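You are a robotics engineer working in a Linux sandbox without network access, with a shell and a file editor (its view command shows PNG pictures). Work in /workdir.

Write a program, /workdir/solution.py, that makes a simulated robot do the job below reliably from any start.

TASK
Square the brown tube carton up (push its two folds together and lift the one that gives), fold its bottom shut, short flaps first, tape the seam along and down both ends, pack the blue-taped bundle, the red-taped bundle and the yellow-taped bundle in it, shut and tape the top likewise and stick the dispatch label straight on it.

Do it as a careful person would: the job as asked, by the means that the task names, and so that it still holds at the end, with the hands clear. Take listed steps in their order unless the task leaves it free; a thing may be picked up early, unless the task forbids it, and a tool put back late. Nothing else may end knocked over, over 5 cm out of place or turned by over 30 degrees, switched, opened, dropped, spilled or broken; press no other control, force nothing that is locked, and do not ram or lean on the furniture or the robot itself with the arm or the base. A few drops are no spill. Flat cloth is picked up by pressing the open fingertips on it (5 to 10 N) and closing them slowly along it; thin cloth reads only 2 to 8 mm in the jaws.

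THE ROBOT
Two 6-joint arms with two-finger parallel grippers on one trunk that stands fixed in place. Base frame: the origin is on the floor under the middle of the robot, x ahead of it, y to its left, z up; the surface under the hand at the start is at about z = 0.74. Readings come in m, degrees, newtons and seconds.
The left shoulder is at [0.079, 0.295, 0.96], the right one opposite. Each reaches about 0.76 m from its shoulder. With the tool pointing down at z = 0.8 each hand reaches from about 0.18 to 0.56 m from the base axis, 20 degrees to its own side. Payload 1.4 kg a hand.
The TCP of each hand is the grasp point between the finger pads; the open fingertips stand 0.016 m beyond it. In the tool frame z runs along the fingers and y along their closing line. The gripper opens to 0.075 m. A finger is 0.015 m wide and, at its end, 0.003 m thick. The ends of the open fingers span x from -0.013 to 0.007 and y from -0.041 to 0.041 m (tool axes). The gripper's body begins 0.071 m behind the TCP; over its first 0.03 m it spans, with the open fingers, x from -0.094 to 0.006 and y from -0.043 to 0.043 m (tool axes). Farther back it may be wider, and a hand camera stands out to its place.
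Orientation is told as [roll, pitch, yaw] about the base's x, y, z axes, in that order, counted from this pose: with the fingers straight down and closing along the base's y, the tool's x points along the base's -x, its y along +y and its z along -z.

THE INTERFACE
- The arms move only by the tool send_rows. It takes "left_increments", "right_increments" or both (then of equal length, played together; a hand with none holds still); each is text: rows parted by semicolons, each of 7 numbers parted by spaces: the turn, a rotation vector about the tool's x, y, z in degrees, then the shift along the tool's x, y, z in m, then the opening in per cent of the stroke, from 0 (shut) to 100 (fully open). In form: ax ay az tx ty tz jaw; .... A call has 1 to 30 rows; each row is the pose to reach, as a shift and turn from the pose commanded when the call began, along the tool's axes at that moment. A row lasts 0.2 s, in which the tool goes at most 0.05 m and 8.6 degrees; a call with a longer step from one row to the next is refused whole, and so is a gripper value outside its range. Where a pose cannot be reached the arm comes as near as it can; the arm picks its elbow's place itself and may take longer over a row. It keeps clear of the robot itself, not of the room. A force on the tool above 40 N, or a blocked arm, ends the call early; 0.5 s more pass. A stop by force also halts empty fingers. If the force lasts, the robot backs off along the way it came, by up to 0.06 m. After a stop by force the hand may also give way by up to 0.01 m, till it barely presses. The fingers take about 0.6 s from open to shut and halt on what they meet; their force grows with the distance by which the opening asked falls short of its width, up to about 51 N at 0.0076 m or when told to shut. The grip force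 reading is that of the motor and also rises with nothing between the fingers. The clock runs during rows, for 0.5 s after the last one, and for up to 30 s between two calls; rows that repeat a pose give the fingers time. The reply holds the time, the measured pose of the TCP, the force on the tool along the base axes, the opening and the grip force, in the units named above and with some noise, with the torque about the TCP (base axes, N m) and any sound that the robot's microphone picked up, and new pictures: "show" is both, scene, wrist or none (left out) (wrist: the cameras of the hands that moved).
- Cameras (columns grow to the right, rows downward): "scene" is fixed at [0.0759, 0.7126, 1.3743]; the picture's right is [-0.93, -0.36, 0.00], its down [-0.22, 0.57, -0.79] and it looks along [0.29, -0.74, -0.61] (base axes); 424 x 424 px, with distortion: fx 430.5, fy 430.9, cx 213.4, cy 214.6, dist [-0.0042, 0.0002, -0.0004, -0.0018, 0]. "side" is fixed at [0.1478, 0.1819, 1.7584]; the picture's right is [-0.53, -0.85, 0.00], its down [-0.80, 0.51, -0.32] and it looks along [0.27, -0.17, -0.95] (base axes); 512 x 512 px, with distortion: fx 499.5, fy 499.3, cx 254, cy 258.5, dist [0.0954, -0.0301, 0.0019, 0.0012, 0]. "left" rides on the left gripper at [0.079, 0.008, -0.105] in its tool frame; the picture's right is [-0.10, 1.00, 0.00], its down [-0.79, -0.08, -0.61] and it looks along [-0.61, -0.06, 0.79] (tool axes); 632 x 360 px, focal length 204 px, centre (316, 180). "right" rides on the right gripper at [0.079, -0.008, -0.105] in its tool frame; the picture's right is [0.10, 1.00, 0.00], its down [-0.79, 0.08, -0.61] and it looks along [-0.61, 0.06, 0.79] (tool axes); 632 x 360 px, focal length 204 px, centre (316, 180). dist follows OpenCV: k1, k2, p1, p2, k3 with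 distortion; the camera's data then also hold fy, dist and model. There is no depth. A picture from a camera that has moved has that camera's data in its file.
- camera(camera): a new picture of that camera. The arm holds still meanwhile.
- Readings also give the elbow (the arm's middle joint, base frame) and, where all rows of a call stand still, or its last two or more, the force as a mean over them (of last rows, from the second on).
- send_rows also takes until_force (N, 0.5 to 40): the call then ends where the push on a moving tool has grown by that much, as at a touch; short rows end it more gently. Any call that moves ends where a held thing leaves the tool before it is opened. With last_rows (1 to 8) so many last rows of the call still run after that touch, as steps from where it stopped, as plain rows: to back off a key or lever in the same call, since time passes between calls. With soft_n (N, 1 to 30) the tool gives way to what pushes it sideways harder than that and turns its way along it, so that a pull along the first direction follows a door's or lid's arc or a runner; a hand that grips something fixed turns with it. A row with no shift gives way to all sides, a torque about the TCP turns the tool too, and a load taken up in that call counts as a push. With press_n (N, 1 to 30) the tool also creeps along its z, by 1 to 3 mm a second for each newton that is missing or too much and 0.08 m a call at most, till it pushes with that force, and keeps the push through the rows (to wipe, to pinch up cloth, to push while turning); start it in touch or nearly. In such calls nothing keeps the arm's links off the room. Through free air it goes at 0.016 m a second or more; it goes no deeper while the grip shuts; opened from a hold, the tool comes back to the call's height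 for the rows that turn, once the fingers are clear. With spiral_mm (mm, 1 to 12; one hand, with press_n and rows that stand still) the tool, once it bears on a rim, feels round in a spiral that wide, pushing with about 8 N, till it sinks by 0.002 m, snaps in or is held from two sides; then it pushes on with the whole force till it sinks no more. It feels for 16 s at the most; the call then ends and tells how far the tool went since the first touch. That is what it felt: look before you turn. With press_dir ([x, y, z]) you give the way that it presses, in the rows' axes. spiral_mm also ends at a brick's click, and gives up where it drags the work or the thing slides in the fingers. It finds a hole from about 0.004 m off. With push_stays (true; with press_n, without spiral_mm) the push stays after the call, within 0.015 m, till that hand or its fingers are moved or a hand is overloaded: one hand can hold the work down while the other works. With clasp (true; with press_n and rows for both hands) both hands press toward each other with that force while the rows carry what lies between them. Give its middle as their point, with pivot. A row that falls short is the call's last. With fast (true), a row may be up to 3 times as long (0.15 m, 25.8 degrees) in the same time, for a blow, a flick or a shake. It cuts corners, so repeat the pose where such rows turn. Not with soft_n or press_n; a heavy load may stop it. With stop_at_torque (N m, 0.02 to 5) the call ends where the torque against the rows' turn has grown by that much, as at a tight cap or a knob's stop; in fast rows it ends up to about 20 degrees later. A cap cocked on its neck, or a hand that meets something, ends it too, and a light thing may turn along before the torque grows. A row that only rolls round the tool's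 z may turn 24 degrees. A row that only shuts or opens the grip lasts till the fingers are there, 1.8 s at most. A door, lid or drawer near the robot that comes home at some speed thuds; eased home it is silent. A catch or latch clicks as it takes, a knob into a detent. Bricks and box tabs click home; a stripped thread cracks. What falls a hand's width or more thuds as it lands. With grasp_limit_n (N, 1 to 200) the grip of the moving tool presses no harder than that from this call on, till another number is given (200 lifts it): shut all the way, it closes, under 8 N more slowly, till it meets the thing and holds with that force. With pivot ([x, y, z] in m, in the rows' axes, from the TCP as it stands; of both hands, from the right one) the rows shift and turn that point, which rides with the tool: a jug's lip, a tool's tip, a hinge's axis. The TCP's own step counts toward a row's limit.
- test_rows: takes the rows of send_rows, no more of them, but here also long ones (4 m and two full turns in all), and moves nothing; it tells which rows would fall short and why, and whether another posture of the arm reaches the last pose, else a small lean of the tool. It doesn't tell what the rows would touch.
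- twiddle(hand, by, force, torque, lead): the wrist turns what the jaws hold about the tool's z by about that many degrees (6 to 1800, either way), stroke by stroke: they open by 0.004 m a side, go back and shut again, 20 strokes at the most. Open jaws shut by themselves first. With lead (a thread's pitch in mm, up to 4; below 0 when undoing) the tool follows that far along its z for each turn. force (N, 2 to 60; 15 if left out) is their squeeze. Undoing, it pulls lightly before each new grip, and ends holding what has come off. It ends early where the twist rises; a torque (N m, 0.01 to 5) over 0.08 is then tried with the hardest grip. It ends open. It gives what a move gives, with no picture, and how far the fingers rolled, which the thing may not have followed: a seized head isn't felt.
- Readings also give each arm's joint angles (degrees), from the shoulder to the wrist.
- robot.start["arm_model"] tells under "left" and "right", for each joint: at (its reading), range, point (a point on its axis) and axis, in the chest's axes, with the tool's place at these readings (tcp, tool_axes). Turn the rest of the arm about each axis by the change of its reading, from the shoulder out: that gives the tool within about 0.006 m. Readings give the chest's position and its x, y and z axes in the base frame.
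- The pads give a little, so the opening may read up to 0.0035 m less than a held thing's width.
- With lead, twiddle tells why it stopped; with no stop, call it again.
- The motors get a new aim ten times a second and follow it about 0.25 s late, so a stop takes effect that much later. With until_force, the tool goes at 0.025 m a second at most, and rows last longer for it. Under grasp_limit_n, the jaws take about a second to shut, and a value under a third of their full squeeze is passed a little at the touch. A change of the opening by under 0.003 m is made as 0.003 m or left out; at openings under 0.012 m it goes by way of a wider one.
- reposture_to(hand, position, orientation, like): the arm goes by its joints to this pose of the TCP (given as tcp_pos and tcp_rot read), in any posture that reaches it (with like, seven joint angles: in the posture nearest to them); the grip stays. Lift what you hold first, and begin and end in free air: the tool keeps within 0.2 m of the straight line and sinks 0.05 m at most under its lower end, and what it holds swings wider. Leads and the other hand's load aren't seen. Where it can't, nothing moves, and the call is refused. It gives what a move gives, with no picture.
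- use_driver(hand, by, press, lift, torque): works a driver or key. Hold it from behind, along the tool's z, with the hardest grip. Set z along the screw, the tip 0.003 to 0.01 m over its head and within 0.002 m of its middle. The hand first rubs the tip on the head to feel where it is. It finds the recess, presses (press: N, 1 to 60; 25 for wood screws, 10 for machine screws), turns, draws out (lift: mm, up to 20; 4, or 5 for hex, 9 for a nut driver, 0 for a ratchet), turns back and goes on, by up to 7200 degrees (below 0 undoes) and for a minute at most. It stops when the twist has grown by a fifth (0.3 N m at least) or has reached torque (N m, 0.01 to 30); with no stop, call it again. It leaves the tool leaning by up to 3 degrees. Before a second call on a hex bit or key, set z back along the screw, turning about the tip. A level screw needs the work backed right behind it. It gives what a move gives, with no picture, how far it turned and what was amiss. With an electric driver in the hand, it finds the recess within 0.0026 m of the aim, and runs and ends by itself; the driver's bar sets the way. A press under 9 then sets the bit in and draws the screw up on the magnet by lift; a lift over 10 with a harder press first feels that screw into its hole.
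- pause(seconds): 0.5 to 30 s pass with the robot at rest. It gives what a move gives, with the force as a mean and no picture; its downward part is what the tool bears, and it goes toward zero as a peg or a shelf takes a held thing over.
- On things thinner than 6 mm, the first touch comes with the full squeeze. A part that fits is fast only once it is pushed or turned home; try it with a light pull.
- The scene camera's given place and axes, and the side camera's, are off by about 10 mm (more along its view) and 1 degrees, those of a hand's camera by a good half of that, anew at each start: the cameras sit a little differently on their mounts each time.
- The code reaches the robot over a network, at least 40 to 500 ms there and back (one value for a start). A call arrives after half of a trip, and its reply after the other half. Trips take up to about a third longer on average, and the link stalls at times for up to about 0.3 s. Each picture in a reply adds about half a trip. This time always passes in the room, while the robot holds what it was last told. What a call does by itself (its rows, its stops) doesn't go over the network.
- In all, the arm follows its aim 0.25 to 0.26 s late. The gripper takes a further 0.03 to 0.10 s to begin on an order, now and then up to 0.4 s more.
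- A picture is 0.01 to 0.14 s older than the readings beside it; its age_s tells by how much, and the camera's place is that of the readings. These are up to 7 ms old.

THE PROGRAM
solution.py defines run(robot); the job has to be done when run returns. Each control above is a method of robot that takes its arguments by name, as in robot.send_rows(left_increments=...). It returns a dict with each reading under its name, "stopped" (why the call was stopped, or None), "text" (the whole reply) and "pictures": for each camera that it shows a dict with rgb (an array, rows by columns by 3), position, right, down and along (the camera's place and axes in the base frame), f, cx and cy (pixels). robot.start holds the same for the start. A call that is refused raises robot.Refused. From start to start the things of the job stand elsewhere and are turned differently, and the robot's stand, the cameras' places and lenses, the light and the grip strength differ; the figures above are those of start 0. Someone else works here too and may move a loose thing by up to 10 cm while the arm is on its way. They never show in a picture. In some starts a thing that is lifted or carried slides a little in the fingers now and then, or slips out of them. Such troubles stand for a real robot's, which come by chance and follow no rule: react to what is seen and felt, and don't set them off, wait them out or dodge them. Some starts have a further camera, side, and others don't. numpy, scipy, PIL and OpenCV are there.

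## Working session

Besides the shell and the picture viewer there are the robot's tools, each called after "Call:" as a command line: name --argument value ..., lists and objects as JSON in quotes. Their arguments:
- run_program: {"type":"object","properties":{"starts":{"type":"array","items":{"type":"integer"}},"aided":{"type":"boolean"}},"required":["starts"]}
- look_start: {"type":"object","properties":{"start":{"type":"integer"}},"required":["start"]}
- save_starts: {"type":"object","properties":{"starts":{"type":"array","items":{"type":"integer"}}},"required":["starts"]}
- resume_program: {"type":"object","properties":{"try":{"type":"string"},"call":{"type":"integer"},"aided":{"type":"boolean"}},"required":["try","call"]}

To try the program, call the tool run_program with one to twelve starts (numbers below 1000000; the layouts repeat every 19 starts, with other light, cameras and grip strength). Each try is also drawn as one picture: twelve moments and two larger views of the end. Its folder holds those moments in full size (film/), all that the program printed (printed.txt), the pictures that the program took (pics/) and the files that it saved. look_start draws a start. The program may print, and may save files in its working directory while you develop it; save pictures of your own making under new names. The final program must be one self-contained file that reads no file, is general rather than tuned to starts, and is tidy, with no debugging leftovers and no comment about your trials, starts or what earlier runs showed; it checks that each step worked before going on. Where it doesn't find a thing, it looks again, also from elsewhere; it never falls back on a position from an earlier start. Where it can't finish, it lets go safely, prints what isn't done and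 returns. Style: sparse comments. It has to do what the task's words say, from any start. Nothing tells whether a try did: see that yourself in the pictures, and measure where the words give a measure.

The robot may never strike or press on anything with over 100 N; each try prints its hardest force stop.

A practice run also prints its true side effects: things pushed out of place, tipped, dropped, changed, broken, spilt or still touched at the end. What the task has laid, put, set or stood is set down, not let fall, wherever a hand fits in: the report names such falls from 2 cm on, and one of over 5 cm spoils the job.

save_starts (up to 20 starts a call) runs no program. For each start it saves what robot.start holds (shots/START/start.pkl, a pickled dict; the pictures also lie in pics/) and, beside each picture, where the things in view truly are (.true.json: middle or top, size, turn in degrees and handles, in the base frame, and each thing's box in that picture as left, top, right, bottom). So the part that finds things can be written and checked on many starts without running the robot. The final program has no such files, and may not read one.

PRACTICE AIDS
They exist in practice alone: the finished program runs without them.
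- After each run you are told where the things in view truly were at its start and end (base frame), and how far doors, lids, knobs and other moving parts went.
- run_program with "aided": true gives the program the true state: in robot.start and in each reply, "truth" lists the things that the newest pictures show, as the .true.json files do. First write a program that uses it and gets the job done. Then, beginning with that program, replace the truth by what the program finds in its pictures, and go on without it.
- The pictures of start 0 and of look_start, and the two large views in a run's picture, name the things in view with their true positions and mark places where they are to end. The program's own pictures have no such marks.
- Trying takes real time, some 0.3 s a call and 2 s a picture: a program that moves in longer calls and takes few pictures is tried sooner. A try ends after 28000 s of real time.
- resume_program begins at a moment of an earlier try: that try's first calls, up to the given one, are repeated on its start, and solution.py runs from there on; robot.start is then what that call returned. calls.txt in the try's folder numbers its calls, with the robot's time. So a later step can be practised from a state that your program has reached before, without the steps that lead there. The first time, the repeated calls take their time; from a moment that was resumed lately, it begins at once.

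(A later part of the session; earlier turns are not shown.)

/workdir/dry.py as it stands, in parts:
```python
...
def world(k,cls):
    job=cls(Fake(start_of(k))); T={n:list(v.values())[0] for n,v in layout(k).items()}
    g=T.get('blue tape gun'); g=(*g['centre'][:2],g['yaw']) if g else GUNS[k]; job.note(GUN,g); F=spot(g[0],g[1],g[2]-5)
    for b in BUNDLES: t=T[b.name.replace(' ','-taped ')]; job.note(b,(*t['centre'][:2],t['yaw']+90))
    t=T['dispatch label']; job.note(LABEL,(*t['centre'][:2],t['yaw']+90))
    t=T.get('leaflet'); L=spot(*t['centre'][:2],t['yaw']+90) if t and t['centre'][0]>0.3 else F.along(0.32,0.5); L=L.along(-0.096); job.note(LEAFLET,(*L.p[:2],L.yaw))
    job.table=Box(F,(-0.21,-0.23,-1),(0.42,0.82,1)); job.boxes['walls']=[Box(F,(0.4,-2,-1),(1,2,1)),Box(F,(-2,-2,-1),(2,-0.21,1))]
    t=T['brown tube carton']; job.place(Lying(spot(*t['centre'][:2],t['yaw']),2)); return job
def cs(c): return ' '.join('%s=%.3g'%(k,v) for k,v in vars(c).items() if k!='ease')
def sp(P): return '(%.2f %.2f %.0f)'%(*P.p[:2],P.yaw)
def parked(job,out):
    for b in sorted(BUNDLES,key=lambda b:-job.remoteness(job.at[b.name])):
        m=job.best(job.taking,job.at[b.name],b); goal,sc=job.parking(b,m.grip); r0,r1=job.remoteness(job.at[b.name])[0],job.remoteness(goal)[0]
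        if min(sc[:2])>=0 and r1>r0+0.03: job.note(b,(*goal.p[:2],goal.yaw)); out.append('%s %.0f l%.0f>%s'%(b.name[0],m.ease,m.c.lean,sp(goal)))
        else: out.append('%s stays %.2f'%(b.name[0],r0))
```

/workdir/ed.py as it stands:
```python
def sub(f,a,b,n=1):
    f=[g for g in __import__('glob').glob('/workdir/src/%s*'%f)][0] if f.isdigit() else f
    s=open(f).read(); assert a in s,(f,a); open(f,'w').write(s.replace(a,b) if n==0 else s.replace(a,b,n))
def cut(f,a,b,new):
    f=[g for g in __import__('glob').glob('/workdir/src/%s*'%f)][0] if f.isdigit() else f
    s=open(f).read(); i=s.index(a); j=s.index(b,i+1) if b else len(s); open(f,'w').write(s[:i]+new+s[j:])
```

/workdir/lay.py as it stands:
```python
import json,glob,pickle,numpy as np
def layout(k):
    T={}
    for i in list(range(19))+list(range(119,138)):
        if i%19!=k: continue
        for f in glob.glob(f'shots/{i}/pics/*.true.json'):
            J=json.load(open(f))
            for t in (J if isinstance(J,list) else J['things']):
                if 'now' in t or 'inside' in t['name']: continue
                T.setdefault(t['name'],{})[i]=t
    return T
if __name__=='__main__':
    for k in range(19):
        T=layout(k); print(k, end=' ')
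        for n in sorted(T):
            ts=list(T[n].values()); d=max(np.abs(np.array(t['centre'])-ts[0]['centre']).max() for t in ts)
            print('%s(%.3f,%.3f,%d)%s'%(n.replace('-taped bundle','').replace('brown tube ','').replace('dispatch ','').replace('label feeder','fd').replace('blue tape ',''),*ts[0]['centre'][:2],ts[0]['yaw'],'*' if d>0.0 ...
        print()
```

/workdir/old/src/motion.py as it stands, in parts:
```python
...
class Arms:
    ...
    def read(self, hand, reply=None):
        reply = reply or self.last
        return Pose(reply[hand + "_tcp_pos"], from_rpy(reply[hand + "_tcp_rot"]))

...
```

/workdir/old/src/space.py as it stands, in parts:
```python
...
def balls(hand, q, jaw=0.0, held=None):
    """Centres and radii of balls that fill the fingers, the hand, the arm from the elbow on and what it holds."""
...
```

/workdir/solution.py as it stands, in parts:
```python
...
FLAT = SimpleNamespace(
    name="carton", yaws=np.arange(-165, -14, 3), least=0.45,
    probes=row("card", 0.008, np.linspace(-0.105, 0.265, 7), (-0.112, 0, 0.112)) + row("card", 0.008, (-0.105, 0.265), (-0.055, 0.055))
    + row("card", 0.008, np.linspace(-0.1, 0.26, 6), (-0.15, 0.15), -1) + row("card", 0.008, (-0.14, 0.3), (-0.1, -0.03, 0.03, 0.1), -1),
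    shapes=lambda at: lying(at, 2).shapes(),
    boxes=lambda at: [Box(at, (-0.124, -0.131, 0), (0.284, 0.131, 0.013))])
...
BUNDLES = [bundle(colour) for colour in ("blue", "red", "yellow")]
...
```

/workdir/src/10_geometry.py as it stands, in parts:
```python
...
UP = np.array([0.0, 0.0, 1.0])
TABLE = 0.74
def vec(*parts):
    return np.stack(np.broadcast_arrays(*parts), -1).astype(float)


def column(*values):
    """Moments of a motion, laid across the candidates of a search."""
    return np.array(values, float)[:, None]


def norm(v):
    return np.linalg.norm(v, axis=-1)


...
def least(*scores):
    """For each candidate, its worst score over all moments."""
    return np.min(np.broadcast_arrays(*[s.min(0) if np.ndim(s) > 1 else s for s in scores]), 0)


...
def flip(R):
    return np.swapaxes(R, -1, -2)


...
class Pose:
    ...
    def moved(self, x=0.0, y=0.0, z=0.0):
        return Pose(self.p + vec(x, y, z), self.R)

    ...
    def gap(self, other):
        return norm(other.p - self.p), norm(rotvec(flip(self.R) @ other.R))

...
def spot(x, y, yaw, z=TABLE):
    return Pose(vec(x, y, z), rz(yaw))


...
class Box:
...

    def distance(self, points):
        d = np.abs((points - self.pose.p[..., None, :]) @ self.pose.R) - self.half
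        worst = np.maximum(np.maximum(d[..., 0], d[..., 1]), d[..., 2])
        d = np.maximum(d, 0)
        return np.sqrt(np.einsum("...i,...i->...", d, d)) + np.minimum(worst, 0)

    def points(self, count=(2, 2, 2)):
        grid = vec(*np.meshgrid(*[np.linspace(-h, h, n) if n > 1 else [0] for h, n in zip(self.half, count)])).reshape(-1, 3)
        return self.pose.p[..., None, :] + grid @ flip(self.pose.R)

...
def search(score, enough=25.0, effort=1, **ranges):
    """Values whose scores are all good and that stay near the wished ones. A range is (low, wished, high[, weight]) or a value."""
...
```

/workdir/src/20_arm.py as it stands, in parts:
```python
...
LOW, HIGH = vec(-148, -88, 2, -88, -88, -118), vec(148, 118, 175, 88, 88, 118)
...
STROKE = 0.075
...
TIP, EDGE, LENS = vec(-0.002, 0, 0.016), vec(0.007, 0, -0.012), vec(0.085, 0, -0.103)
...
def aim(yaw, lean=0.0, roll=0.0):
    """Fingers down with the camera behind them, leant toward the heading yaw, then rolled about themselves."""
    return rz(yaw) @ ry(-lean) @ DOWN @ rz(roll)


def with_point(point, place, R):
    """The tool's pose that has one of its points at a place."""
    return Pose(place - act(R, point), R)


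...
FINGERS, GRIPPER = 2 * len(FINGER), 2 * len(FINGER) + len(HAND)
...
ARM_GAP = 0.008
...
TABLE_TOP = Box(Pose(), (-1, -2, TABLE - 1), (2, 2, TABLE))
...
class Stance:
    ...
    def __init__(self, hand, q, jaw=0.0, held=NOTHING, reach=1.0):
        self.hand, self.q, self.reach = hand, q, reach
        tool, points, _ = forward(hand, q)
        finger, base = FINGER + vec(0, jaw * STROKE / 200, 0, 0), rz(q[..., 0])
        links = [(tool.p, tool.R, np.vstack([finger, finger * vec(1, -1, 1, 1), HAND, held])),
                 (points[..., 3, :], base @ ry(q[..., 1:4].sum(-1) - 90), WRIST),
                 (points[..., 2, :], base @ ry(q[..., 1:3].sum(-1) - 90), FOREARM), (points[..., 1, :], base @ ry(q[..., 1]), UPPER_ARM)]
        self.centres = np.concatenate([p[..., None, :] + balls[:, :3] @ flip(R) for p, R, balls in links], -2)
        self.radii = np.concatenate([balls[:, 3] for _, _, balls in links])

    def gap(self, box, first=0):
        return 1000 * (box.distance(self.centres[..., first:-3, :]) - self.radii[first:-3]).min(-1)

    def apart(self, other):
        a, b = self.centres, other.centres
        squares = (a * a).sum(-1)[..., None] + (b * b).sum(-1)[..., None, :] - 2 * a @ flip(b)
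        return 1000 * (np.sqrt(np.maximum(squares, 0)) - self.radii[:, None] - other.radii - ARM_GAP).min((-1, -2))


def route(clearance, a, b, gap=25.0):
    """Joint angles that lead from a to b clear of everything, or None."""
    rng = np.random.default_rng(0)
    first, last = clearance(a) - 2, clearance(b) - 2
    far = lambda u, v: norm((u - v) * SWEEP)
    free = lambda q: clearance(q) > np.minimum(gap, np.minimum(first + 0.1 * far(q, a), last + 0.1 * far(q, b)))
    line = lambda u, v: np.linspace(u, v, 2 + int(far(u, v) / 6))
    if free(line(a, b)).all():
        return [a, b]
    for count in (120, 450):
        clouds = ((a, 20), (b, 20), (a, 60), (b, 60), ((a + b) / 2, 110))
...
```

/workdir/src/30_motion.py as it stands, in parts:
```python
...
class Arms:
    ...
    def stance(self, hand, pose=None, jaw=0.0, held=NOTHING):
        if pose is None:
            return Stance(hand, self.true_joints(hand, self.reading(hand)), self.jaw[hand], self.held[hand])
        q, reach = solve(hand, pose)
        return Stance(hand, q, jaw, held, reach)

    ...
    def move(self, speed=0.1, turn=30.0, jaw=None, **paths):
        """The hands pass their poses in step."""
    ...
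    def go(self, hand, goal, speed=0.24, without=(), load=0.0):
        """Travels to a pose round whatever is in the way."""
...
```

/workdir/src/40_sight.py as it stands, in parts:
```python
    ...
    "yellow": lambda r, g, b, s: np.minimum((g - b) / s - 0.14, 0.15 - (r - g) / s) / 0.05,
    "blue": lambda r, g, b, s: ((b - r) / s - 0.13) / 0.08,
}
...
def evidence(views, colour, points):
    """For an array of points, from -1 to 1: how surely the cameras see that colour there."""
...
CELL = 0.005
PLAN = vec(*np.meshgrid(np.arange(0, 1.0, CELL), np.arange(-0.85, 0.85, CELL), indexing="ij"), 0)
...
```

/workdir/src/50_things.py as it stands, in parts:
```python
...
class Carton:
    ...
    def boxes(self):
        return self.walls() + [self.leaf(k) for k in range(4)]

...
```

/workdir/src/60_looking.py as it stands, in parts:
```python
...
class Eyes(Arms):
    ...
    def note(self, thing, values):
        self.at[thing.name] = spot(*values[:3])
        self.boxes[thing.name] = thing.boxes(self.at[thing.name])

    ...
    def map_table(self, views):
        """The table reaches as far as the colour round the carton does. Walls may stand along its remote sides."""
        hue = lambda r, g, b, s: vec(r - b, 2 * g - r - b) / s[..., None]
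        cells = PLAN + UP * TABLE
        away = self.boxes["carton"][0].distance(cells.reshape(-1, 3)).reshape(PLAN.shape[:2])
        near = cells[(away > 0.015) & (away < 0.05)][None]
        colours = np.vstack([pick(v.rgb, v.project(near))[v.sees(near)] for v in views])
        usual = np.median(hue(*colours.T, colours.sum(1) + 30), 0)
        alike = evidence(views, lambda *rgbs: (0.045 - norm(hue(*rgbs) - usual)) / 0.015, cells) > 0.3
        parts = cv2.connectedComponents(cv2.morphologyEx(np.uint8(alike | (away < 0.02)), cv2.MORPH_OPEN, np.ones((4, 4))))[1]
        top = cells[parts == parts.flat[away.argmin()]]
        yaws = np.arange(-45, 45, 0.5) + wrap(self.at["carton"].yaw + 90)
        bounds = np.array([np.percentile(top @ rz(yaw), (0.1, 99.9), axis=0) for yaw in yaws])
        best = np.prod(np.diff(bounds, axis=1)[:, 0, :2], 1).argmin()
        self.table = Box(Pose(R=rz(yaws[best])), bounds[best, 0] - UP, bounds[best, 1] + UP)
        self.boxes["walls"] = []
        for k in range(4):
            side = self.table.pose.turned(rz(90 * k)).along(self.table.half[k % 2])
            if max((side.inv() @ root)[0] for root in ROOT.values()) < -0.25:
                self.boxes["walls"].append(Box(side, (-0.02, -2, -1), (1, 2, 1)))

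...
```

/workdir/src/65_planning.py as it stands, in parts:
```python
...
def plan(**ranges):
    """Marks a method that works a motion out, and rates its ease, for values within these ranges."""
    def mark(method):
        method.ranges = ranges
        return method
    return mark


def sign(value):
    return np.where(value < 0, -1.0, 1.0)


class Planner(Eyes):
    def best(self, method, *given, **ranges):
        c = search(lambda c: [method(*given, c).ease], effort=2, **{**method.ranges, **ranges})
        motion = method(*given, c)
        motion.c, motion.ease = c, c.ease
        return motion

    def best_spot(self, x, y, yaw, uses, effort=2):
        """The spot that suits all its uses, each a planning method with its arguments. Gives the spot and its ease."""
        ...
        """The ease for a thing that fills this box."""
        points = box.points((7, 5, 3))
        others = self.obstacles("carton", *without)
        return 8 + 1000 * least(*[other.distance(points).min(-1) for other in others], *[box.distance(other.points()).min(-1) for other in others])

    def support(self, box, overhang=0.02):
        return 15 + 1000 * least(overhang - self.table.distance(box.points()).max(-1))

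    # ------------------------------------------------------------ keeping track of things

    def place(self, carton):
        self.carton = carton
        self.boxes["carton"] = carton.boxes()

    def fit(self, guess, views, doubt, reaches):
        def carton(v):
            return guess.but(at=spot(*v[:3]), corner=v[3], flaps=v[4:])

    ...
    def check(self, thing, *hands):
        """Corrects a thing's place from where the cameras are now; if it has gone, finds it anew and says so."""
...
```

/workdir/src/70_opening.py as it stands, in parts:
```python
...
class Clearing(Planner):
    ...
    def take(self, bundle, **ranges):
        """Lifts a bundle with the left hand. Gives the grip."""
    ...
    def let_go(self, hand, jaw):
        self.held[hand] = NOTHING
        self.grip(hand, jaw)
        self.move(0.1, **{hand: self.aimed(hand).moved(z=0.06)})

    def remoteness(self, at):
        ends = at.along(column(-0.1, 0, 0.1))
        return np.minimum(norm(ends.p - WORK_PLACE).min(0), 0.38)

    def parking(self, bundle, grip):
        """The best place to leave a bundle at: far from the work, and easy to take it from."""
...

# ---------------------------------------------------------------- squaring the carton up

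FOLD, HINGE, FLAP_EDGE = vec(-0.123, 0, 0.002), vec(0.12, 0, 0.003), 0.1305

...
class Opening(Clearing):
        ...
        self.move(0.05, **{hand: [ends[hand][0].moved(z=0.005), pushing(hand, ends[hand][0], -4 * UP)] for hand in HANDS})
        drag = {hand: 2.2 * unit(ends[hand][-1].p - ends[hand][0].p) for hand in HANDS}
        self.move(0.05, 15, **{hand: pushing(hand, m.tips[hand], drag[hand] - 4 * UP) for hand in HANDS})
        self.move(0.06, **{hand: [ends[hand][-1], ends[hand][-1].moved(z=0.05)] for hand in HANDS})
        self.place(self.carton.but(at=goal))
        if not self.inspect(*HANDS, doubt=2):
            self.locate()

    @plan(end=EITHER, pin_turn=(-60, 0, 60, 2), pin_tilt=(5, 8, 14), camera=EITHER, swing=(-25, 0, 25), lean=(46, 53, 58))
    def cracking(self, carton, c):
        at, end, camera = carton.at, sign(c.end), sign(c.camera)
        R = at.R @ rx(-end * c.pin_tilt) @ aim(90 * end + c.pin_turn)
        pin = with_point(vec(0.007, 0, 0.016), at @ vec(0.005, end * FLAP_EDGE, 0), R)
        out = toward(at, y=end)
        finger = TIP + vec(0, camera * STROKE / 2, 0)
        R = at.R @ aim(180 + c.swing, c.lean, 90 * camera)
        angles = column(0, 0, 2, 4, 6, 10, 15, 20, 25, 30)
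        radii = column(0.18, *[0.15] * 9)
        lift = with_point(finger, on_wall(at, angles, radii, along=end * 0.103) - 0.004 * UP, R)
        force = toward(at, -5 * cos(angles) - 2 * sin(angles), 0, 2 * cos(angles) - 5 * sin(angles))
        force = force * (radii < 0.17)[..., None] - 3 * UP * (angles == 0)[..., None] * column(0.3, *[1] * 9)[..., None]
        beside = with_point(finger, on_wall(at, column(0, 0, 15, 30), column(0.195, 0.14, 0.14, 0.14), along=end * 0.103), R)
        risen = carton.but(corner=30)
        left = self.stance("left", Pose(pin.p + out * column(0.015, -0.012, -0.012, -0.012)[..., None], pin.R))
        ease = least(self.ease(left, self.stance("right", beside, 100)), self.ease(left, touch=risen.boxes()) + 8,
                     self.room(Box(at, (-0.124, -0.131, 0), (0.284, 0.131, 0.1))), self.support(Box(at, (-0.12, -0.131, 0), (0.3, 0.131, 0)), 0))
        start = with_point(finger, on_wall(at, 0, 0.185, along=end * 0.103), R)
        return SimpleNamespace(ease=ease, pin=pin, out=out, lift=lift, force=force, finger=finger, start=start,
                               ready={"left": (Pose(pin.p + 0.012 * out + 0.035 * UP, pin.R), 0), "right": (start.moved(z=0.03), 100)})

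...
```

View /workdir/v/m.png

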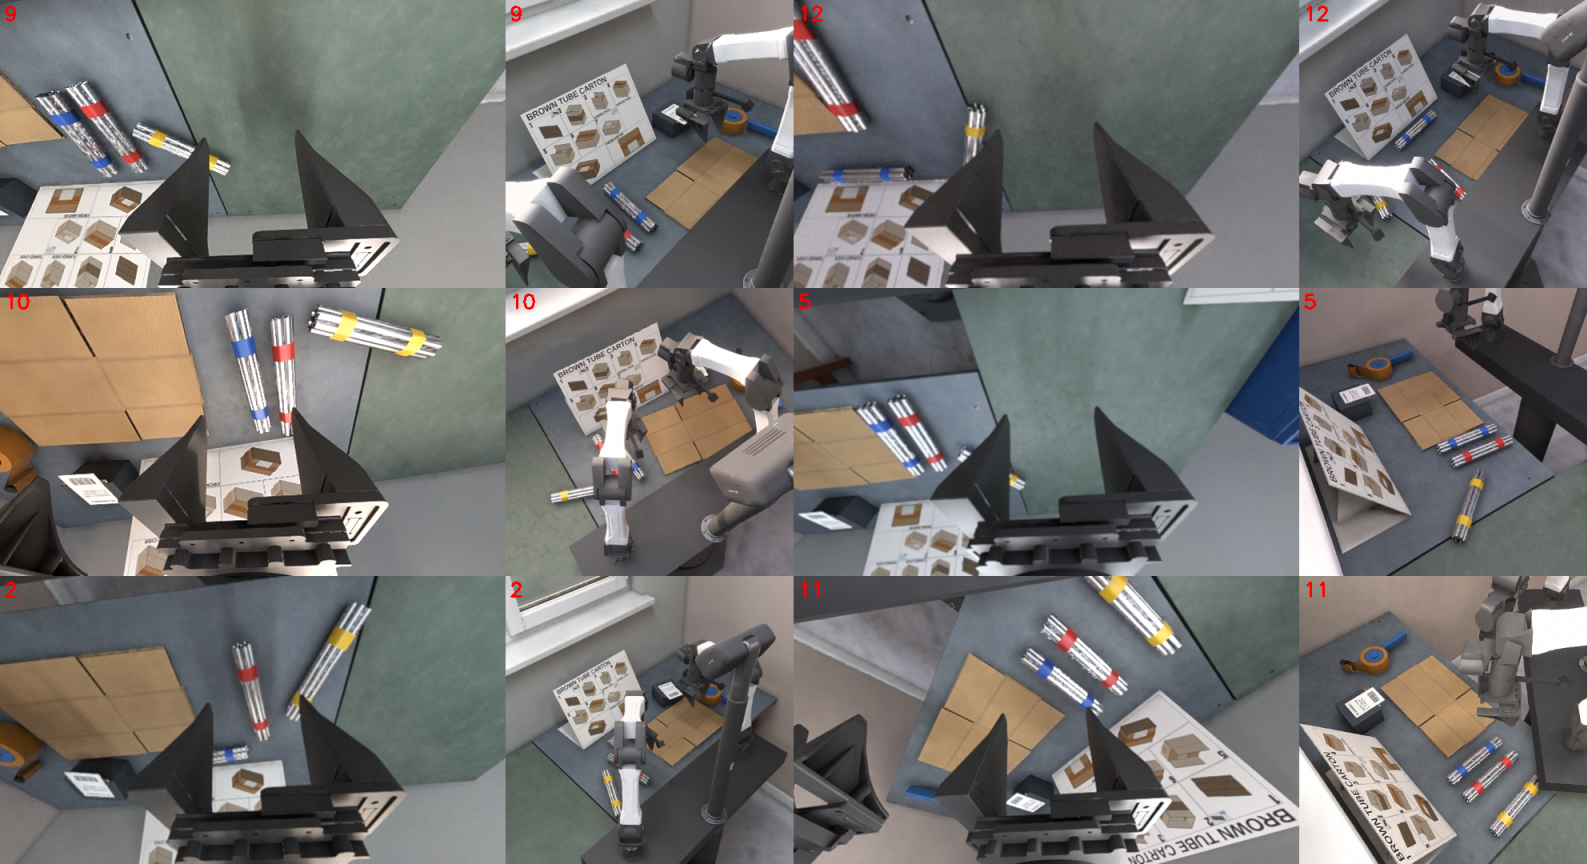

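```bash
cd /workdir && cat > /tmp/e.py <<'EOF'
from ed import *
sub('40','''    "blue": lambda''','''    "green": lambda r, g, b, s: np.minimum((g - r) / s - 0.006, (g - b) / s + 0.004) / 0.016,
    "blue": lambda''')
sub('60','''        self.boxes["walls"] = []
''','''        surface = (self.table.distance(cells) < 0.01) | (evidence(views, "green", cells) > 0.3)
        surface = cv2.morphologyEx(np.uint8(surface), cv2.MORPH_CLOSE, np.ones((4, 4)))
        self.footing = CELL * (cv2.distanceTransform(surface, cv2.DIST_L2, 3) - cv2.distanceTransform(1 - surface, cv2.DIST_L2, 3))
        self.boxes["walls"] = []
''')
sub('60','''"""The table reaches as far as the colour round the carton does. Walls may stand along its remote sides."""''','''"""The table reaches as far as the colour round the carton does, and a green bench may go on from it.

        Walls may stand along the table's remote sides."""''')
cut('65','    def support(','    # ------------------------------------------------------------ keeping','''    def support(self, box):
        """How far inside the edge of table and bench a box stands."""
        cells = np.round((box.points((5, 3, 1)) - PLAN[0, 0]) / CELL).astype(int)
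        return least(1000 * self.footing[tuple(np.clip(cells[..., k], 0, PLAN.shape[k] - 1) for k in range(2))].min(-1))

''')
cut('70','    def remoteness(','\n\n# ---------------------------------------------------------------- squaring','''    def parking(self, at, bundle, grip):
        """How well a place suits a bundle: for the hand, among the other things, and for being away from the work."""
        box, upright = bundle.boxes(at)[0], with_point(TIP, vec(0, 0, 0.011), aim(90 * (1 - sign(grip.R[1, 1]))))
        hands = [self.ease(self.stance("left", (at @ g).moved(z=column(0.07, 0)), BUNDLE_JAW), without=[bundle.name]) for g in (grip, upright)]
        points = box.points((7, 2, 1))
        remote = np.minimum(norm(points - WORK_PLACE) - 0.42, FLAT.boxes(self.carton.at)[0].distance(points) - 0.16).min(-1)
        return 2 * least(*hands), 2 * least(self.room(box, [bundle.name]) - 30, self.support(box) - 15), 400 * np.minimum(remote, 0)

    def parking_place(self, bundle, grip):
        """A better place for a bundle, or None."""
        c = search(lambda c: self.parking(spot(c.x, c.y, c.yaw), bundle, grip), 12, 2,
                   x=(0.2, 0.42, 0.6, 2), y=(0.1, 0.7, 0.75, 2), yaw=(-180, 0, 180, 0))
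        goal = spot(c.x, c.y, c.yaw)
        (hand, _, remote), (*fits, better) = self.parking(self.at[bundle.name], bundle, grip), self.parking(goal, bundle, grip)
        return goal if min(fits) > 0 and (better > remote + 10 or hand < 20) else None

    def park(self, bundle):
        motion = self.best(self.taking, self.at[bundle.name], bundle)
        goal = self.parking_place(bundle, motion.grip)
        if goal:
            grip = self.take(bundle, facing=motion.c.facing)
            self.note(bundle, (*goal.p[:2], goal.yaw))
            self.go("left", (goal @ grip).moved(z=0.025), 0.12, [bundle.name], BUNDLE_WEIGHT)
            self.move(0.05, left=goal @ grip)
            self.let_go("left", BUNDLE_JAW)
            self.check(bundle, "left")

    def clear_table(self):
        for bundle in sorted(BUNDLES, key=lambda bundle: -norm(self.at[bundle.name].p - self.carton.at.p)):
            self.park(bundle)
''')
sub('70','self.support(Box(at, (-0.12, -0.131, 0), (0.3, 0.131, 0)), 0))','15 + self.support(Box(at, (-0.12, -0.131, 0), (0.3, 0.131, 0))))')
s=open('dry.py').read()
s=s[:s.index('def parked')]
s=s.replace("    t=T['brown tube carton']","""    cells=PLAN+UP*TABLE; m=np.uint8((job.table.distance(cells)<0.005)|(Box(F,(-0.6,0.82,-1),(0.42,1.4,1)).distance(cells)<0.005)&(PLAN[...,0]>0.19))
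    job.footing=CELL*(cv2.distanceTransform(m,cv2.DIST_L2,3)-cv2.distanceTransform(1-m,cv2.DIST_L2,3))
    t=T['brown tube carton']""")
s+='''def parked(job,out):
    for b in sorted(BUNDLES,key=lambda b:-norm(job.at[b.name].p-job.carton.at.p)):
        m=job.best(job.taking,job.at[b.name],b); goal=job.parking_place(b,m.grip)
        if goal: job.note(b,(*goal.p[:2],goal.yaw)); out.append('%s %.0f l%.0f>%s'%(b.name[0],m.ease,m.c.lean,sp(goal)))
        else: out.append('%s stays %s'%(b.name[0],np.round(np.ravel(job.parking(job.at[b.name],b,m.grip)))))
def why(job,method,*given,c=None,below=15):
    """names the low scores of a plan"""
    c=c or job.best(method,*given).c; found=[]; n=[0]; cls=type(job)
    def add(name,s):
        s=np.ravel(s)
        if s.min()<below: found.append('%d:%s@%d=%.0f'%(n[0],name,s.argmin(),s.min()))
    def ball(s,b,first=0):
        d=b.distance(s.centres[...,first:-3,:])-s.radii[first:-3]; return first+d.reshape(-1,d.shape[-1]).min(0).argmin()
    def ease(*st,beside=None,touch=(),avoid=(),without=()):
        n[0]+=1
        for o in (*st[1:],beside):
            if o: add('apart',st[0].apart(o))
        for s in st:
            h=s.hand[0].upper(); q=s.q-job.offset[s.hand]; lim=np.minimum(q-LOW,HIGH-q)
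            add(h+'q%d'%(1+lim.reshape(-1,6).min(0).argmin()),3*lim.min(-1)); add(h+'reach',1500*s.reach)
            for name,g in job.boxes.items():
                if name not in ('carton',*without):
                    for i,b in enumerate(g): add('%s.%d-%s%d'%(h,ball(s,b),name.split()[0],i),s.gap(b))
            for i,b in enumerate(avoid): add('%s.%d-avoid%d'%(h,ball(s,b),i),s.gap(b))
            for i,b in enumerate((TABLE_TOP,*touch)): add('%s.%d-%s'%(h,ball(s,b,FINGERS),'touch%d'%(i-1) if i else 'table'),s.gap(b,FINGERS))
        return cls.ease(job,*st,beside=beside,touch=touch,avoid=avoid,without=without)
    def room(box,without=()):
        n[0]+=1; keep=job.boxes
        for name,g in keep.items():
            if name not in ('carton',*without): job.boxes={name:g}; add('room-'+name.split()[0],cls.room(job,box))
        job.boxes=keep; return cls.room(job,box,without)
    def support(box): add('support',15+cls.support(job,box)); return cls.support(job,box)
    job.ease,job.room,job.support=ease,room,support
    try: m=method(*given,c)
    finally: del job.ease,job.room,job.support
    return '%s %.0f [%s] %s'%(method.__name__,np.min(m.ease),cs(c),' '.join(found))
'''
open('dry.py','w').write(s)
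EOF
python3 /tmp/e.py && cat > t1.py <<'EOF'
from dry import *
from multiprocessing import Pool
def one(k):
    t=time.time(); job=world(k,Opening); out=[]; parked(job,out); c=job.carton
    out.append('%.0fs\n  %s\n  %s\n  %s'%(time.time()-t,why(job,job.cracking,c),why(job,job.squaring,c),why(job,job.grasping,c.but(corner=81),'right')))
    return '%d %s '%(k,sp(c.at))+' '.join(out)+' %.0fs'%(time.time()-t)
if __name__=='__main__':
    for s in Pool(2).imap(one,[int(a) for a in sys.argv[1:]] or range(19)): print(s,flush=True)
EOF
export OMP_NUM_THREADS=1; python3 t1.py 5 10 9 3 8 2
```

```text
5 (0.46 -0.09 -90) y 42 l15>(0.41 0.66 -44) r 17 l0>(0.37 0.58 -44) b 12 l1>(0.34 0.50 -44) 1s
  cracking -18 [end=-0.331 pin_turn=-0.165 pin_tilt=8.05 camera=0.789 swing=-25 lean=50.4] 1:Lq6@1=0 1:R.14-tape0@0=-18 1:R.12-table@0=-3 2:Lq6@1=0 2:L.17-touch5@1=6
  squaring 15 [left_tilt=0.0354 left_camera=-0.294 right_tilt=14.8 right_camera=1 lean=8] 1:R.9-tape1@0=15
  grasping 59 [facing=0.43 lean=2.54 along=0.00775 bend=15.4]  4s
10 (0.32 -0.12 -99) y 102 l-0>(0.41 0.68 161) r 6 l1>(0.41 0.59 -19) b 76 l-0>(0.39 0.51 -19) 1s
  cracking -41 [end=-0.4 pin_turn=-21.7 pin_tilt=11 camera=-1 swing=-0.259 lean=53.3] 1:Lq6@1=-39 1:L.4-trunk0@0=-41 1:R.8-trunk0@2=-39 1:R.20-tape0@0=-17 1:R.20-tape1@1=-10 1:R.13-table@0=-9 2:Lq6@1=-39 2:L.4-trunk0@0=-41 3:room-trunk@0=-7
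  squaring -7 [left_tilt=-0.0224 left_camera=-1 right_tilt=0.0521 right_camera=0.3 lean=15] 1:R.9-tape1@0=-0 4:room-trunk@0=-7 5:room-trunk@0=-7
  grasping 12 [facing=-1 lean=0.169 along=-0.0286 bend=9.46] 1:Rq6@1=12 1:R.23-trunk0@1=12 2:Rq6@1=12 2:R.23-trunk0@1=12 4s
9 (0.25 -0.20 -90) y 103 l-0>(0.41 0.68 -19) r 29 l-0>(0.41 0.59 -19) b 33 l0>(0.40 0.51 -19) 1s
  cracking -42 [end=-0.915 pin_turn=-19.3 pin_tilt=11.2 camera=-0.479 swing=0.477 lean=52.9] 1:apart@1=6 1:L.10-trunk0@0=-42 1:L.28-trunk1@0=-17 1:L.23-trunk3@1=-42 1:Rq4@0=12 1:R.20-tape0@0=-14 1:R.13-table@0=-9 2:L.10-trunk0@0=-42 2:L.28-trunk1@0=-17 2:L.23-trunk3@1=-42 3:room-trunk@0=-27 3:support@0=5
  squaring -27 [left_tilt=0 left_camera=0 right_tilt=0 right_camera=0 lean=15] 1:Lq6@0=6 1:L.12-trunk0@1=-20 1:R.9-tape1@0=-2 2:Lq6@0=-1 2:L.12-trunk0@0=-20 4:room-trunk@0=-27 5:room-trunk@0=-7
  grasping -2 [facing=-0.726 lean=4.59 along=0.06 bend=7.7] 1:Rq4@0=-2 1:R.23-trunk0@1=-1 1:R.20-trunk1@0=10 1:R.12-trunk3@1=-2 2:Rq4@0=-2 2:R.23-trunk0@1=-1 2:R.20-trunk1@0=10 2:R.12-trunk3@1=-2 3smultiprocessing.pool.RemoteTraceback: 
"""
Traceback (most recent call last):
  File "/workdir/t1.py", line 4, in one
    t=time.time(); job=world(k,Opening); out=[]; parked(job,out); c=job.carton
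                                                 ~~~~~~^^^^^^^^^
  File "/workdir/dry.py", line 21, in parked
    else: out.append('%s stays %s'%(b.name[0],np.round(np.ravel(job.parking(job.at[b.name],b,m.grip)))))
                                                       ~~~~~~~~^^^^^^^^^^^^^^^^^^^^^^^^^^^^^^^^^^^^^^
ValueError: setting an array element with a sequence. The requested array has an inhomogeneous shape after 1 dimensions. The detected shape was (3,) + inhomogeneous part.
"""

The above exception was the direct cause of the following exception:

Traceback (most recent call last):
  File "/workdir/t1.py", line 8, in <module>
    for s in Pool(2).imap(one,[int(a) for a in sys.argv[1:]] or range(19)): print(s,flush=True)
             ~~~~~~~~~~~~^^^^^^^^^^^^^^^^^^^^^^^^^^^^^^^^^^^^^^^^^^^^^^^^^
ValueError: setting an array element with a sequence. The requested array has an inhomogeneous shape after 1 dimensions. The detected shape was (3,) + inhomogeneous part.
```

```bash
cd /workdir && sed -n '/^def run/,$p' runs/022_start5/solution.py; sed -n '/^def run/,$p' runs/026_start5/solution.py; grep -n "^def \|^class \|    def " runs/022_start5/solution.py | head -60
```

```text
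def run(robot):
    robot = Spy(robot); A = Arms(robot)
    RL = ry(-8)@aim(-140)
    L = at_tip((0.318,-0.095,0.74), RL)
    RR = tool_axes((0,1,-0.75),(-1,0,0))
    side = 1 if RR[2,1] < 0 else -1
    R0 = fing((0.355,-0.39,0.738), RR, side, 0.03)
    A.swing(left=L.moved(0,0,0.12), right=R0.moved(0,0,0.07)); A.grip(left=0,right=40)
    A.move(left=L.moved(0,0,0.015), right=R0.moved(0,0,0.02), speed=0.1)
    A.move(left=pushing('left',L,(0,0,-2.5)), right=R0, speed=0.03); st(A,'down')
    z = A.read('left').p[2]
    g = Pose((L.p[0],L.p[1],z+0.0058), RL)
    for dx in (0,0.008,0.015,0.022):
        A.exact('left', g.moved(dx,0,0), tolerance=vec(0.004,0.004,0.0012)); print(dx, A.read('left').p-g.p, A.felt('left'))
    g = Pose(A.read('left').p, RL).moved(0,0,-0.003)
    A.move(left=pushing('left',g,(0.5,0,-14)), speed=0.04); st(A,'press',['left']); tr(A, ('left',))
    print('height over table', A.read('left').p[2]-z)
    x = 0.355 + max(0, A.read('left').p[0]-0.337)
    B = vec(x,-0.21,0.743)
    def arc(a, r=0.15, n=5, l=3):
        c, s = math.cos(math.radians(a)), math.sin(math.radians(a))
        return pushing('right', fing(B + vec(0,-r*c, r*s-0.003), RR, side, 0.03), (0,n*c+l*s,l*c-n*s))
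    A.move(right=arc(0,l=-1), speed=0.03); st(A,'under',['right'])
    for aa in ((2,4,6),(10,15),(20,25,30),(35,40,45)):
        A.move(right=[arc(a) for a in aa], speed=0.03); st(A,str(aa[-1])); tr(A, ('right','scene'))
def run(robot):
    robot = Spy(robot); A = Arms(robot); restore(A)
    r = A.read('right')
    A.move(right=[r.moved(0,-0.03,-0.03), r.moved(0,-0.07,-0.04), r.moved(0,-0.07,0.03)], left=A.read('left').moved(0,0.02,0.03), speed=0.06); A.grip(right=0)
    T = tr(A, ('right','scene')); c = T['brown tube carton']; C = Pose(c['centre'], rz(c['yaw']))
    RR = tool_axes((0,0.27,-1),(-1,0,0)); RL = tool_axes((0,-0.6,-1),(-1,0,0))
    B = C@vec(0.12,0,0.001); Apt = C@vec(-0.123,0,0.000); u = C.R[:,0]
    def both(a, f, out=0):
        c, s = math.cos(math.radians(a)), math.sin(math.radians(a))
        p = B + u*(0.16*c+0.004+out) + UP*(0.16*s-0.010); d = unit(Apt-p)
        return pushing('left', at_tip(Apt-u*out,RL), -f*d*vec(1,1,0)+vec(0,0,-1.5)*(f>0)), pushing('right', at_tip(p, RR), f*d+vec(0,0,0.5))
    L,R = both(5,0,0.012); chk('left',L); chk('right',R)
    A.move(left=[L.moved(0,0,0.03),L], right=[R.moved(0,0,0.06),R], speed=0.08); st(A,'down')
    for aa,f in (((5,),3),((5,),8),((5,),12),((10,15),12),((20,25,30),8),((35,40,45),6),((50,60,70),4),((80,90),3)):
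        P = [both(a,f) for a in aa]; chk('right',P[-1][1])
        A.move(left=[p[0] for p in P], right=[p[1] for p in P], speed=0.04); st(A,str(aa[-1])+' %d'%f); tr(A, ('right',))
13:def vec(*a):
17:def unit(v):
22:def turn(axis, deg):
26:def rx(deg):
30:def ry(deg):
34:def rz(deg):
38:def rotvec(R):
42:def from_rotvec(v):
46:def wrap(deg, period=360.0):
50:def heading(v):
54:class Pose:
55:    def __init__(self, p=(0, 0, 0), R=None):
59:    def __matmul__(self, o):
64:    def inv(self):
67:    def moved(self, *d):
70:    def turned(self, R, about):
73:    def blend(self, o, t):
76:    def gap(self, o):
79:    def __repr__(self):
83:def from_rpy(rpy):
87:def to_rpy(R):
93:def tool_axes(fingers, camera_side):
100:def aim(yaw, lean=0.0, roll=0.0):
114:def joints_of(hand, reading):
120:def joint_readings(hand, q):
125:def chain(hand, q):
140:def solve(hand, pose):
161:def at_tip(point, R):
170:def levers(hand, q, point):
176:def pushing(hand, pose, force, point=TIP):
184:class Arms:
185:    def __init__(self, robot):
191:    def read(self, hand, reply=None):
195:    def force(self, hand):
198:    def width(self, hand):
201:    def send(self, rows, **options):
222:    def move(self, speed=0.2, spin=35.0, jaw=None, hold=0, options=None, **paths):
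239:    def grip(self, options=None, **jaws):
242:    def swing(self, **goals):
253:    def look(self, camera):
257:    def felt(self, hand, point=TIP):
263:    def exact(self, hand, pose, tolerance=0.001, tries=3, speed=0.05):
276:def truth(reply):
280:def st(A, tag=""):
286:def tr(A, cams=("scene", "side"), tag=""):
296:def chk(h, *poses):
300:def tr(A, cams=("scene", "side"), tag=""):
311:def st(A, tag="", hands=HANDS):
318:class Spy:
319:    def __init__(self, robot):
321:    def __getattr__(self, name):
323:        def g(**kw):
329:def fing(p, R, side, w):
332:def servo(A, h, goal, n=2, speed=0.05):
339:def _logged(self, rows, **o):
347:def run(robot):
366:    def arc(a, r=0.15, n=5, l=3):
```

```bash
cd /workdir && cat > /tmp/e.py <<'EOF'
from ed import *
sub('70','finger = TIP + vec(0, camera * STROKE / 2, 0)','finger = TIP - vec(0, camera * 0.2 * STROKE, 0)')
sub('70','self.stance("right", beside, 100)','self.stance("right", beside, 40)')
sub('70','(start.moved(z=0.03), 100)','(start.moved(z=0.03), 40)')
sub('70','@plan(end=EITHER, pin_turn=(-60, 0, 60, 2), pin_tilt=(5, 8, 14), camera=EITHER, swing=(-25, 0, 25), lean=(46, 53, 58))','@plan(end=EITHER, pin_at=(-0.07, 0.005, 0.01), pin_turn=(-70, 0, 70, 2), pin_tilt=(4, 8, 14), camera=EITHER, swing=(-30, 0, 30), lean=(38, 53, 58))')
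sub('70','at @ vec(0.005, end * FLAP_EDGE, 0)','at @ vec(c.pin_at, end * FLAP_EDGE, 0)')
s=open('dry.py').read().replace("np.round(np.ravel(job.parking(job.at[b.name],b,m.grip)))","[int(np.min(x)) for x in job.parking(job.at[b.name],b,m.grip)]")
open('dry.py','w').write(s)
EOF
python3 /tmp/e.py && cat > t1.py <<'EOF'
from dry import *
from multiprocessing import Pool
def one(k):
    t=time.time(); job=world(k,Opening); out=[]; parked(job,out); c=job.carton
    goal,better=job.best_spot((0.25,c.at.p[0],0.6),(-0.25,c.at.p[1],0.35),(c.at.yaw-50,c.at.yaw,c.at.yaw+50),lambda at:[(job.cracking,c.but(at=at)),(job.squaring,c.but(at=at))])
    g=c.but(at=goal)
    out.append('-> %s %.0f %.0fs\n  %s\n  %s\n  %s\n  %s'%(sp(goal),better,time.time()-t,why(job,job.sliding,c,goal),why(job,job.cracking,g),why(job,job.squaring,g),why(job,job.grasping,g.but(corner=81),'right')))
    return '%d %s '%(k,sp(c.at))+' '.join(out)
if __name__=='__main__':
    for s in Pool(2).imap(one,[int(a) for a in sys.argv[1:]] or range(19)): print(s,flush=True)
EOF
export OMP_NUM_THREADS=1; python3 t1.py 5 10 9 3 8 2
```

```text
5 (0.46 -0.09 -90) y 42 l15>(0.41 0.66 -44) r 17 l0>(0.37 0.58 -44) b 12 l1>(0.34 0.50 -44) -> (0.47 -0.05 -98) 17 10s
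  sliding 64 [left_along=-0.00197 left_yaw=18.9 left_lean=16.8 right_along=0.00222 right_yaw=107 right_lean=15.2] 
  cracking 11 [end=-0.4 pin_at=0.01 pin_turn=14.7 pin_tilt=11.2 camera=0.302 swing=-2.01 lean=52.4] 1:Lq6@1=11 1:R.23-tape0@0=14 2:Lq6@1=11 2:L.17-touch5@1=3
  squaring 17 [left_tilt=3.66 left_camera=-0.0124 right_tilt=6.4 right_camera=0.912 lean=15.9] 
  grasping 58 [facing=0.639 lean=9.74 along=3.77e-05 bend=15] 
10 (0.32 -0.12 -99) y 102 l-0>(0.41 0.68 161) r 6 l1>(0.41 0.59 -19) b 76 l-0>(0.39 0.51 -19) -> (0.32 0.06 -90) -8 10s
  sliding 45 [left_along=0.000304 left_yaw=38.5 left_lean=16.8 right_along=0.000277 right_yaw=164 right_lean=16.8] 
  cracking -3 [end=1 pin_at=0.00656 pin_turn=70 pin_tilt=7.47 camera=0.592 swing=-29.9 lean=41.8] 1:L.23-leaflet0@0=-3 1:R.5-label0@0=-1 1:R.3-label1@0=-3 2:L.23-leaflet0@0=-3
  squaring 17 [left_tilt=2.95 left_camera=-0.676 right_tilt=-0.00386 right_camera=0.727 lean=15] 
  grasping 26 [facing=0.842 lean=42.7 along=-0.00848 bend=17.6] 
9 (0.25 -0.20 -90) y 103 l-0>(0.41 0.68 -19) r 29 l-0>(0.41 0.59 -19) b 33 l0>(0.40 0.51 -19) -> (0.34 0.10 -90) 17 9s
  sliding 45 [left_along=0.0217 left_yaw=3.95 left_lean=15.5 right_along=0.0202 right_yaw=178 right_lean=14.9] 
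  cracking 31 [end=0.651 pin_at=-0.00446 pin_turn=66.7 pin_tilt=7.65 camera=0.401 swing=-5.49 lean=48.3] 
  squaring 17 [left_tilt=3.15 left_camera=-0.907 right_tilt=8.02 right_camera=0.571 lean=17] 
  grasping 36 [facing=1 lean=44.7 along=-0.0198 bend=15.5] 
3 (0.48 0.20 -42) y stays [83, -8, 0] r 46 l0>(0.33 0.75 176) b 24 l0>(0.32 0.48 48) -> (0.36 0.20 -46) -27 10s
  sliding 41 [left_along=0.00566 left_yaw=-12.5 left_lean=14.9 right_along=-0.0399 right_yaw=82.5 right_lean=36.5] 
  cracking -10 [end=-0.0198 pin_at=0.00519 pin_turn=25.8 pin_tilt=8.01 camera=0.491 swing=-28.6 lean=51.7] 1:L.12-trunk0@0=-10 1:Rreach@0=-10 2:L.12-trunk0@0=-10 2:L.17-touch5@1=-2 3:room-trunk@0=5 3:support@0=-10
  squaring -27 [left_tilt=-7.77 left_camera=-0.432 right_tilt=22.9 right_camera=1 lean=14.5] 1:L.20-trunk0@3=-27 1:L.20-trunk2@3=12 1:L.13-blue0@3=-27 1:L.13-table@3=6 1:Rreach@0=-27 2:L.20-trunk0@0=-17 2:L.20-trunk2@0=-8 2:L.9-blue0@0=-1 2:L.13-yellow0@0=-19 3:Rreach@0=-26 4:room-trunk@0=5 5:room-trunk@0=-7
  grasping 58 [facing=-0.223 lean=9.74 along=-0.000226 bend=15] 
8 (0.30 0.02 -69) y stays [34, 9, 0] r 54 l2>(0.41 0.68 -66) b 16 l-10>(0.35 0.62 -66) -> (0.33 0.01 -89) 7 9s
  sliding 26 [left_along=0.00437 left_yaw=5.69 left_lean=14.9 right_along=0.000891 right_yaw=136 right_lean=15.1] 2:room-label@0=11
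  cracking 7 [end=0.695 pin_at=-0.000711 pin_turn=66.8 pin_tilt=7.3 camera=0.982 swing=3.72 lean=40.5] 1:Lreach@0=8 1:R.16-tape1@0=13 1:R.16-tape2@0=7 1:R.5-label0@1=7 2:Lreach@0=8
  squaring 16 [left_tilt=0.926 left_camera=-0.794 right_tilt=12.6 right_camera=0.412 lean=8.09] 
  grasping 27 [facing=0.184 lean=31.6 along=-0.00883 bend=18.5] 
2 (0.39 -0.24 -90) y 58 l1>(0.41 0.68 160) r 74 l0>(0.40 0.59 -20) b 9 l49>(0.38 0.51 160) -> (0.35 0.11 -85) 17 9s
  sliding 18 [left_along=-0.0053 left_yaw=46 left_lean=18 right_along=0.000702 right_yaw=135 right_lean=15.2] 2:room-tape@0=12 2:room-label@0=3
  cracking 31 [end=0.694 pin_at=-0.00228 pin_turn=58.3 pin_tilt=7.5 camera=0.812 swing=2.68 lean=50.2] 
  squaring 17 [left_tilt=3.09 left_camera=-0.428 right_tilt=12.5 right_camera=0.631 lean=17.3] 
  grasping 43 [facing=0.379 lean=35.5 along=-0.0277 bend=15.5] 
```

```bash
cd /workdir && cat > /tmp/e.py <<'EOF'
from ed import *
cut('10','    def distance(self, points):','    def points(','''    def distance(self, points):
        x, y, z = (points[..., k] - np.float32(self.pose.p[..., k, None]) for k in range(3))
        R, half = np.float32(self.pose.R)[..., None], np.float32(self.half)
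        a, b, c = (np.abs(x * R[..., 0, k, :] + y * R[..., 1, k, :] + z * R[..., 2, k, :]) - half[k] for k in range(3))
        outside = np.sqrt(np.maximum(a, 0) ** 2 + np.maximum(b, 0) ** 2 + np.maximum(c, 0) ** 2)
        return outside + np.minimum(np.maximum(np.maximum(a, b), c), 0)

''')
cut('20','        self.centres = np.concatenate','    def apart(','''        centres = np.concatenate([p[..., None, :] + balls[:, :3] @ flip(R) for p, R, balls in links], -2)
        self.centres = np.moveaxis(np.ascontiguousarray(np.moveaxis(centres, -1, 0), np.float32), 0, -1)
        self.radii = np.float32(np.concatenate([balls[:, 3] for _, _, balls in links]))

    def gap(self, box, first=0):
        """In mm. Balls that are far from the box even on their own group's account are not looked at."""
        gaps = np.full(np.broadcast_shapes(self.q.shape[:-1], box.pose.p.shape[:-1]), FAR, np.float32)
        if box.pose.p.ndim > 1 or not gaps.ndim:
            return 1000 * np.minimum(gaps, (box.distance(self.centres[..., first:-3, :]) - self.radii[first:-3]).min(-1))
''')
EOF
cat > /tmp/p.py <<'EOF'
from dry import *
import cProfile,pstats
job=world(10,Opening); c=job.carton
pr=cProfile.Profile(); pr.enable(); job.best(job.cracking,c); job.best(job.squaring,c); pr.disable()
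pstats.Stats(pr).sort_stats('tottime').print_stats(8)
EOF
export OMP_NUM_THREADS=1; cp /tmp/p.py p.py; python3 p.py | tail -16
```

```text
         141526 function calls (141354 primitive calls) in 2.369 seconds

   Ordered by: internal time
   List reduced from 163 to 8 due to restriction <8>

   ncalls  tottime  percall  cumtime  percall filename:lineno(function)
     2100    1.303    0.001    1.574    0.001 /workdir/src/10_geometry.py:152(distance)
       20    0.336    0.017    0.387    0.019 /workdir/src/20_arm.py:125(apart)
     2192    0.270    0.000    0.270    0.000 {built-in method numpy._core._multiarray_umath.c_einsum}
     3528    0.177    0.000    0.177    0.000 {method 'reduce' of 'numpy.ufunc' objects}
       60    0.063    0.001    0.125    0.002 /workdir/src/20_arm.py:112(__init__)
     1200    0.032    0.000    1.710    0.001 /workdir/src/20_arm.py:122(gap)
       60    0.021    0.000    0.045    0.001 /workdir/src/20_arm.py:33(forward)
       60    0.016    0.000    0.024    0.000 /workdir/src/20_arm.py:52(solve)
```

```bash
cd /workdir && cat > /tmp/e.py <<'EOF'
from ed import *
cut('10','    def distance(self, points):','    def points(','''    def distance(self, points):
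        """From points, which run along their last axis but one, to the box; negative inside."""
        x, y, z = (points[..., k] - np.float32(self.pose.p[..., k, None]) for k in range(3))
        R, half = np.float32(self.pose.R)[..., None], np.float32(self.half)
        a, b, c = (np.abs(x * R[..., 0, k, :] + y * R[..., 1, k, :] + z * R[..., 2, k, :]) - half[k] for k in range(3))
        outside = np.sqrt(np.maximum(a, 0) ** 2 + np.maximum(b, 0) ** 2 + np.maximum(c, 0) ** 2)
        return outside + np.minimum(np.maximum(np.maximum(a, b), c), 0)

''')
cut('20','        self.centres = np.concatenate','\n\ndef route(','''        centres = np.concatenate([p[..., None, :] + balls[:, :3] @ flip(R) for p, R, balls in links], -2)
        self.centres = np.moveaxis(np.ascontiguousarray(np.moveaxis(centres, -1, 0), np.float32), 0, -1)
        self.radii = np.float32(np.concatenate([balls[:, 3] for _, _, balls in links]))

    def gap(self, box, first=0):
        return 1000 * (box.distance(self.centres[..., first:-3, :]) - self.radii[first:-3]).min(-1)

    def apart(self, other):
        a, b = np.ascontiguousarray(self.centres), other.centres
        squares = (a * a).sum(-1)[..., None] + (b * b).sum(-1)[..., None, :] - 2 * a @ np.ascontiguousarray(flip(b))
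        gaps = np.sqrt(np.abs(squares)) - (self.radii[:, None] + other.radii)
        return 1000 * (gaps.reshape(*gaps.shape[:-2], -1).min(-1) - ARM_GAP)
''')
EOF
python3 /tmp/e.py; export OMP_NUM_THREADS=1; python3 p.py | tail -16
```

```text
         146506 function calls (146334 primitive calls) in 0.944 seconds

   Ordered by: internal time
   List reduced from 166 to 8 due to restriction <8>

   ncalls  tottime  percall  cumtime  percall filename:lineno(function)
     2100    0.180    0.000    0.384    0.000 /workdir/src/10_geometry.py:152(distance)
     3528    0.161    0.000    0.161    0.000 {method 'reduce' of 'numpy.ufunc' objects}
     8400    0.146    0.000    0.146    0.000 /workdir/src/10_geometry.py:156(<genexpr>)
       20    0.111    0.006    0.144    0.007 /workdir/src/20_arm.py:126(apart)
       60    0.064    0.001    0.135    0.002 /workdir/src/20_arm.py:112(__init__)
     8400    0.058    0.000    0.058    0.000 /workdir/src/10_geometry.py:154(<genexpr>)
       60    0.023    0.000    0.048    0.001 /workdir/src/20_arm.py:33(forward)
     1200    0.022    0.000    0.495    0.000 /workdir/src/20_arm.py:123(gap)
```

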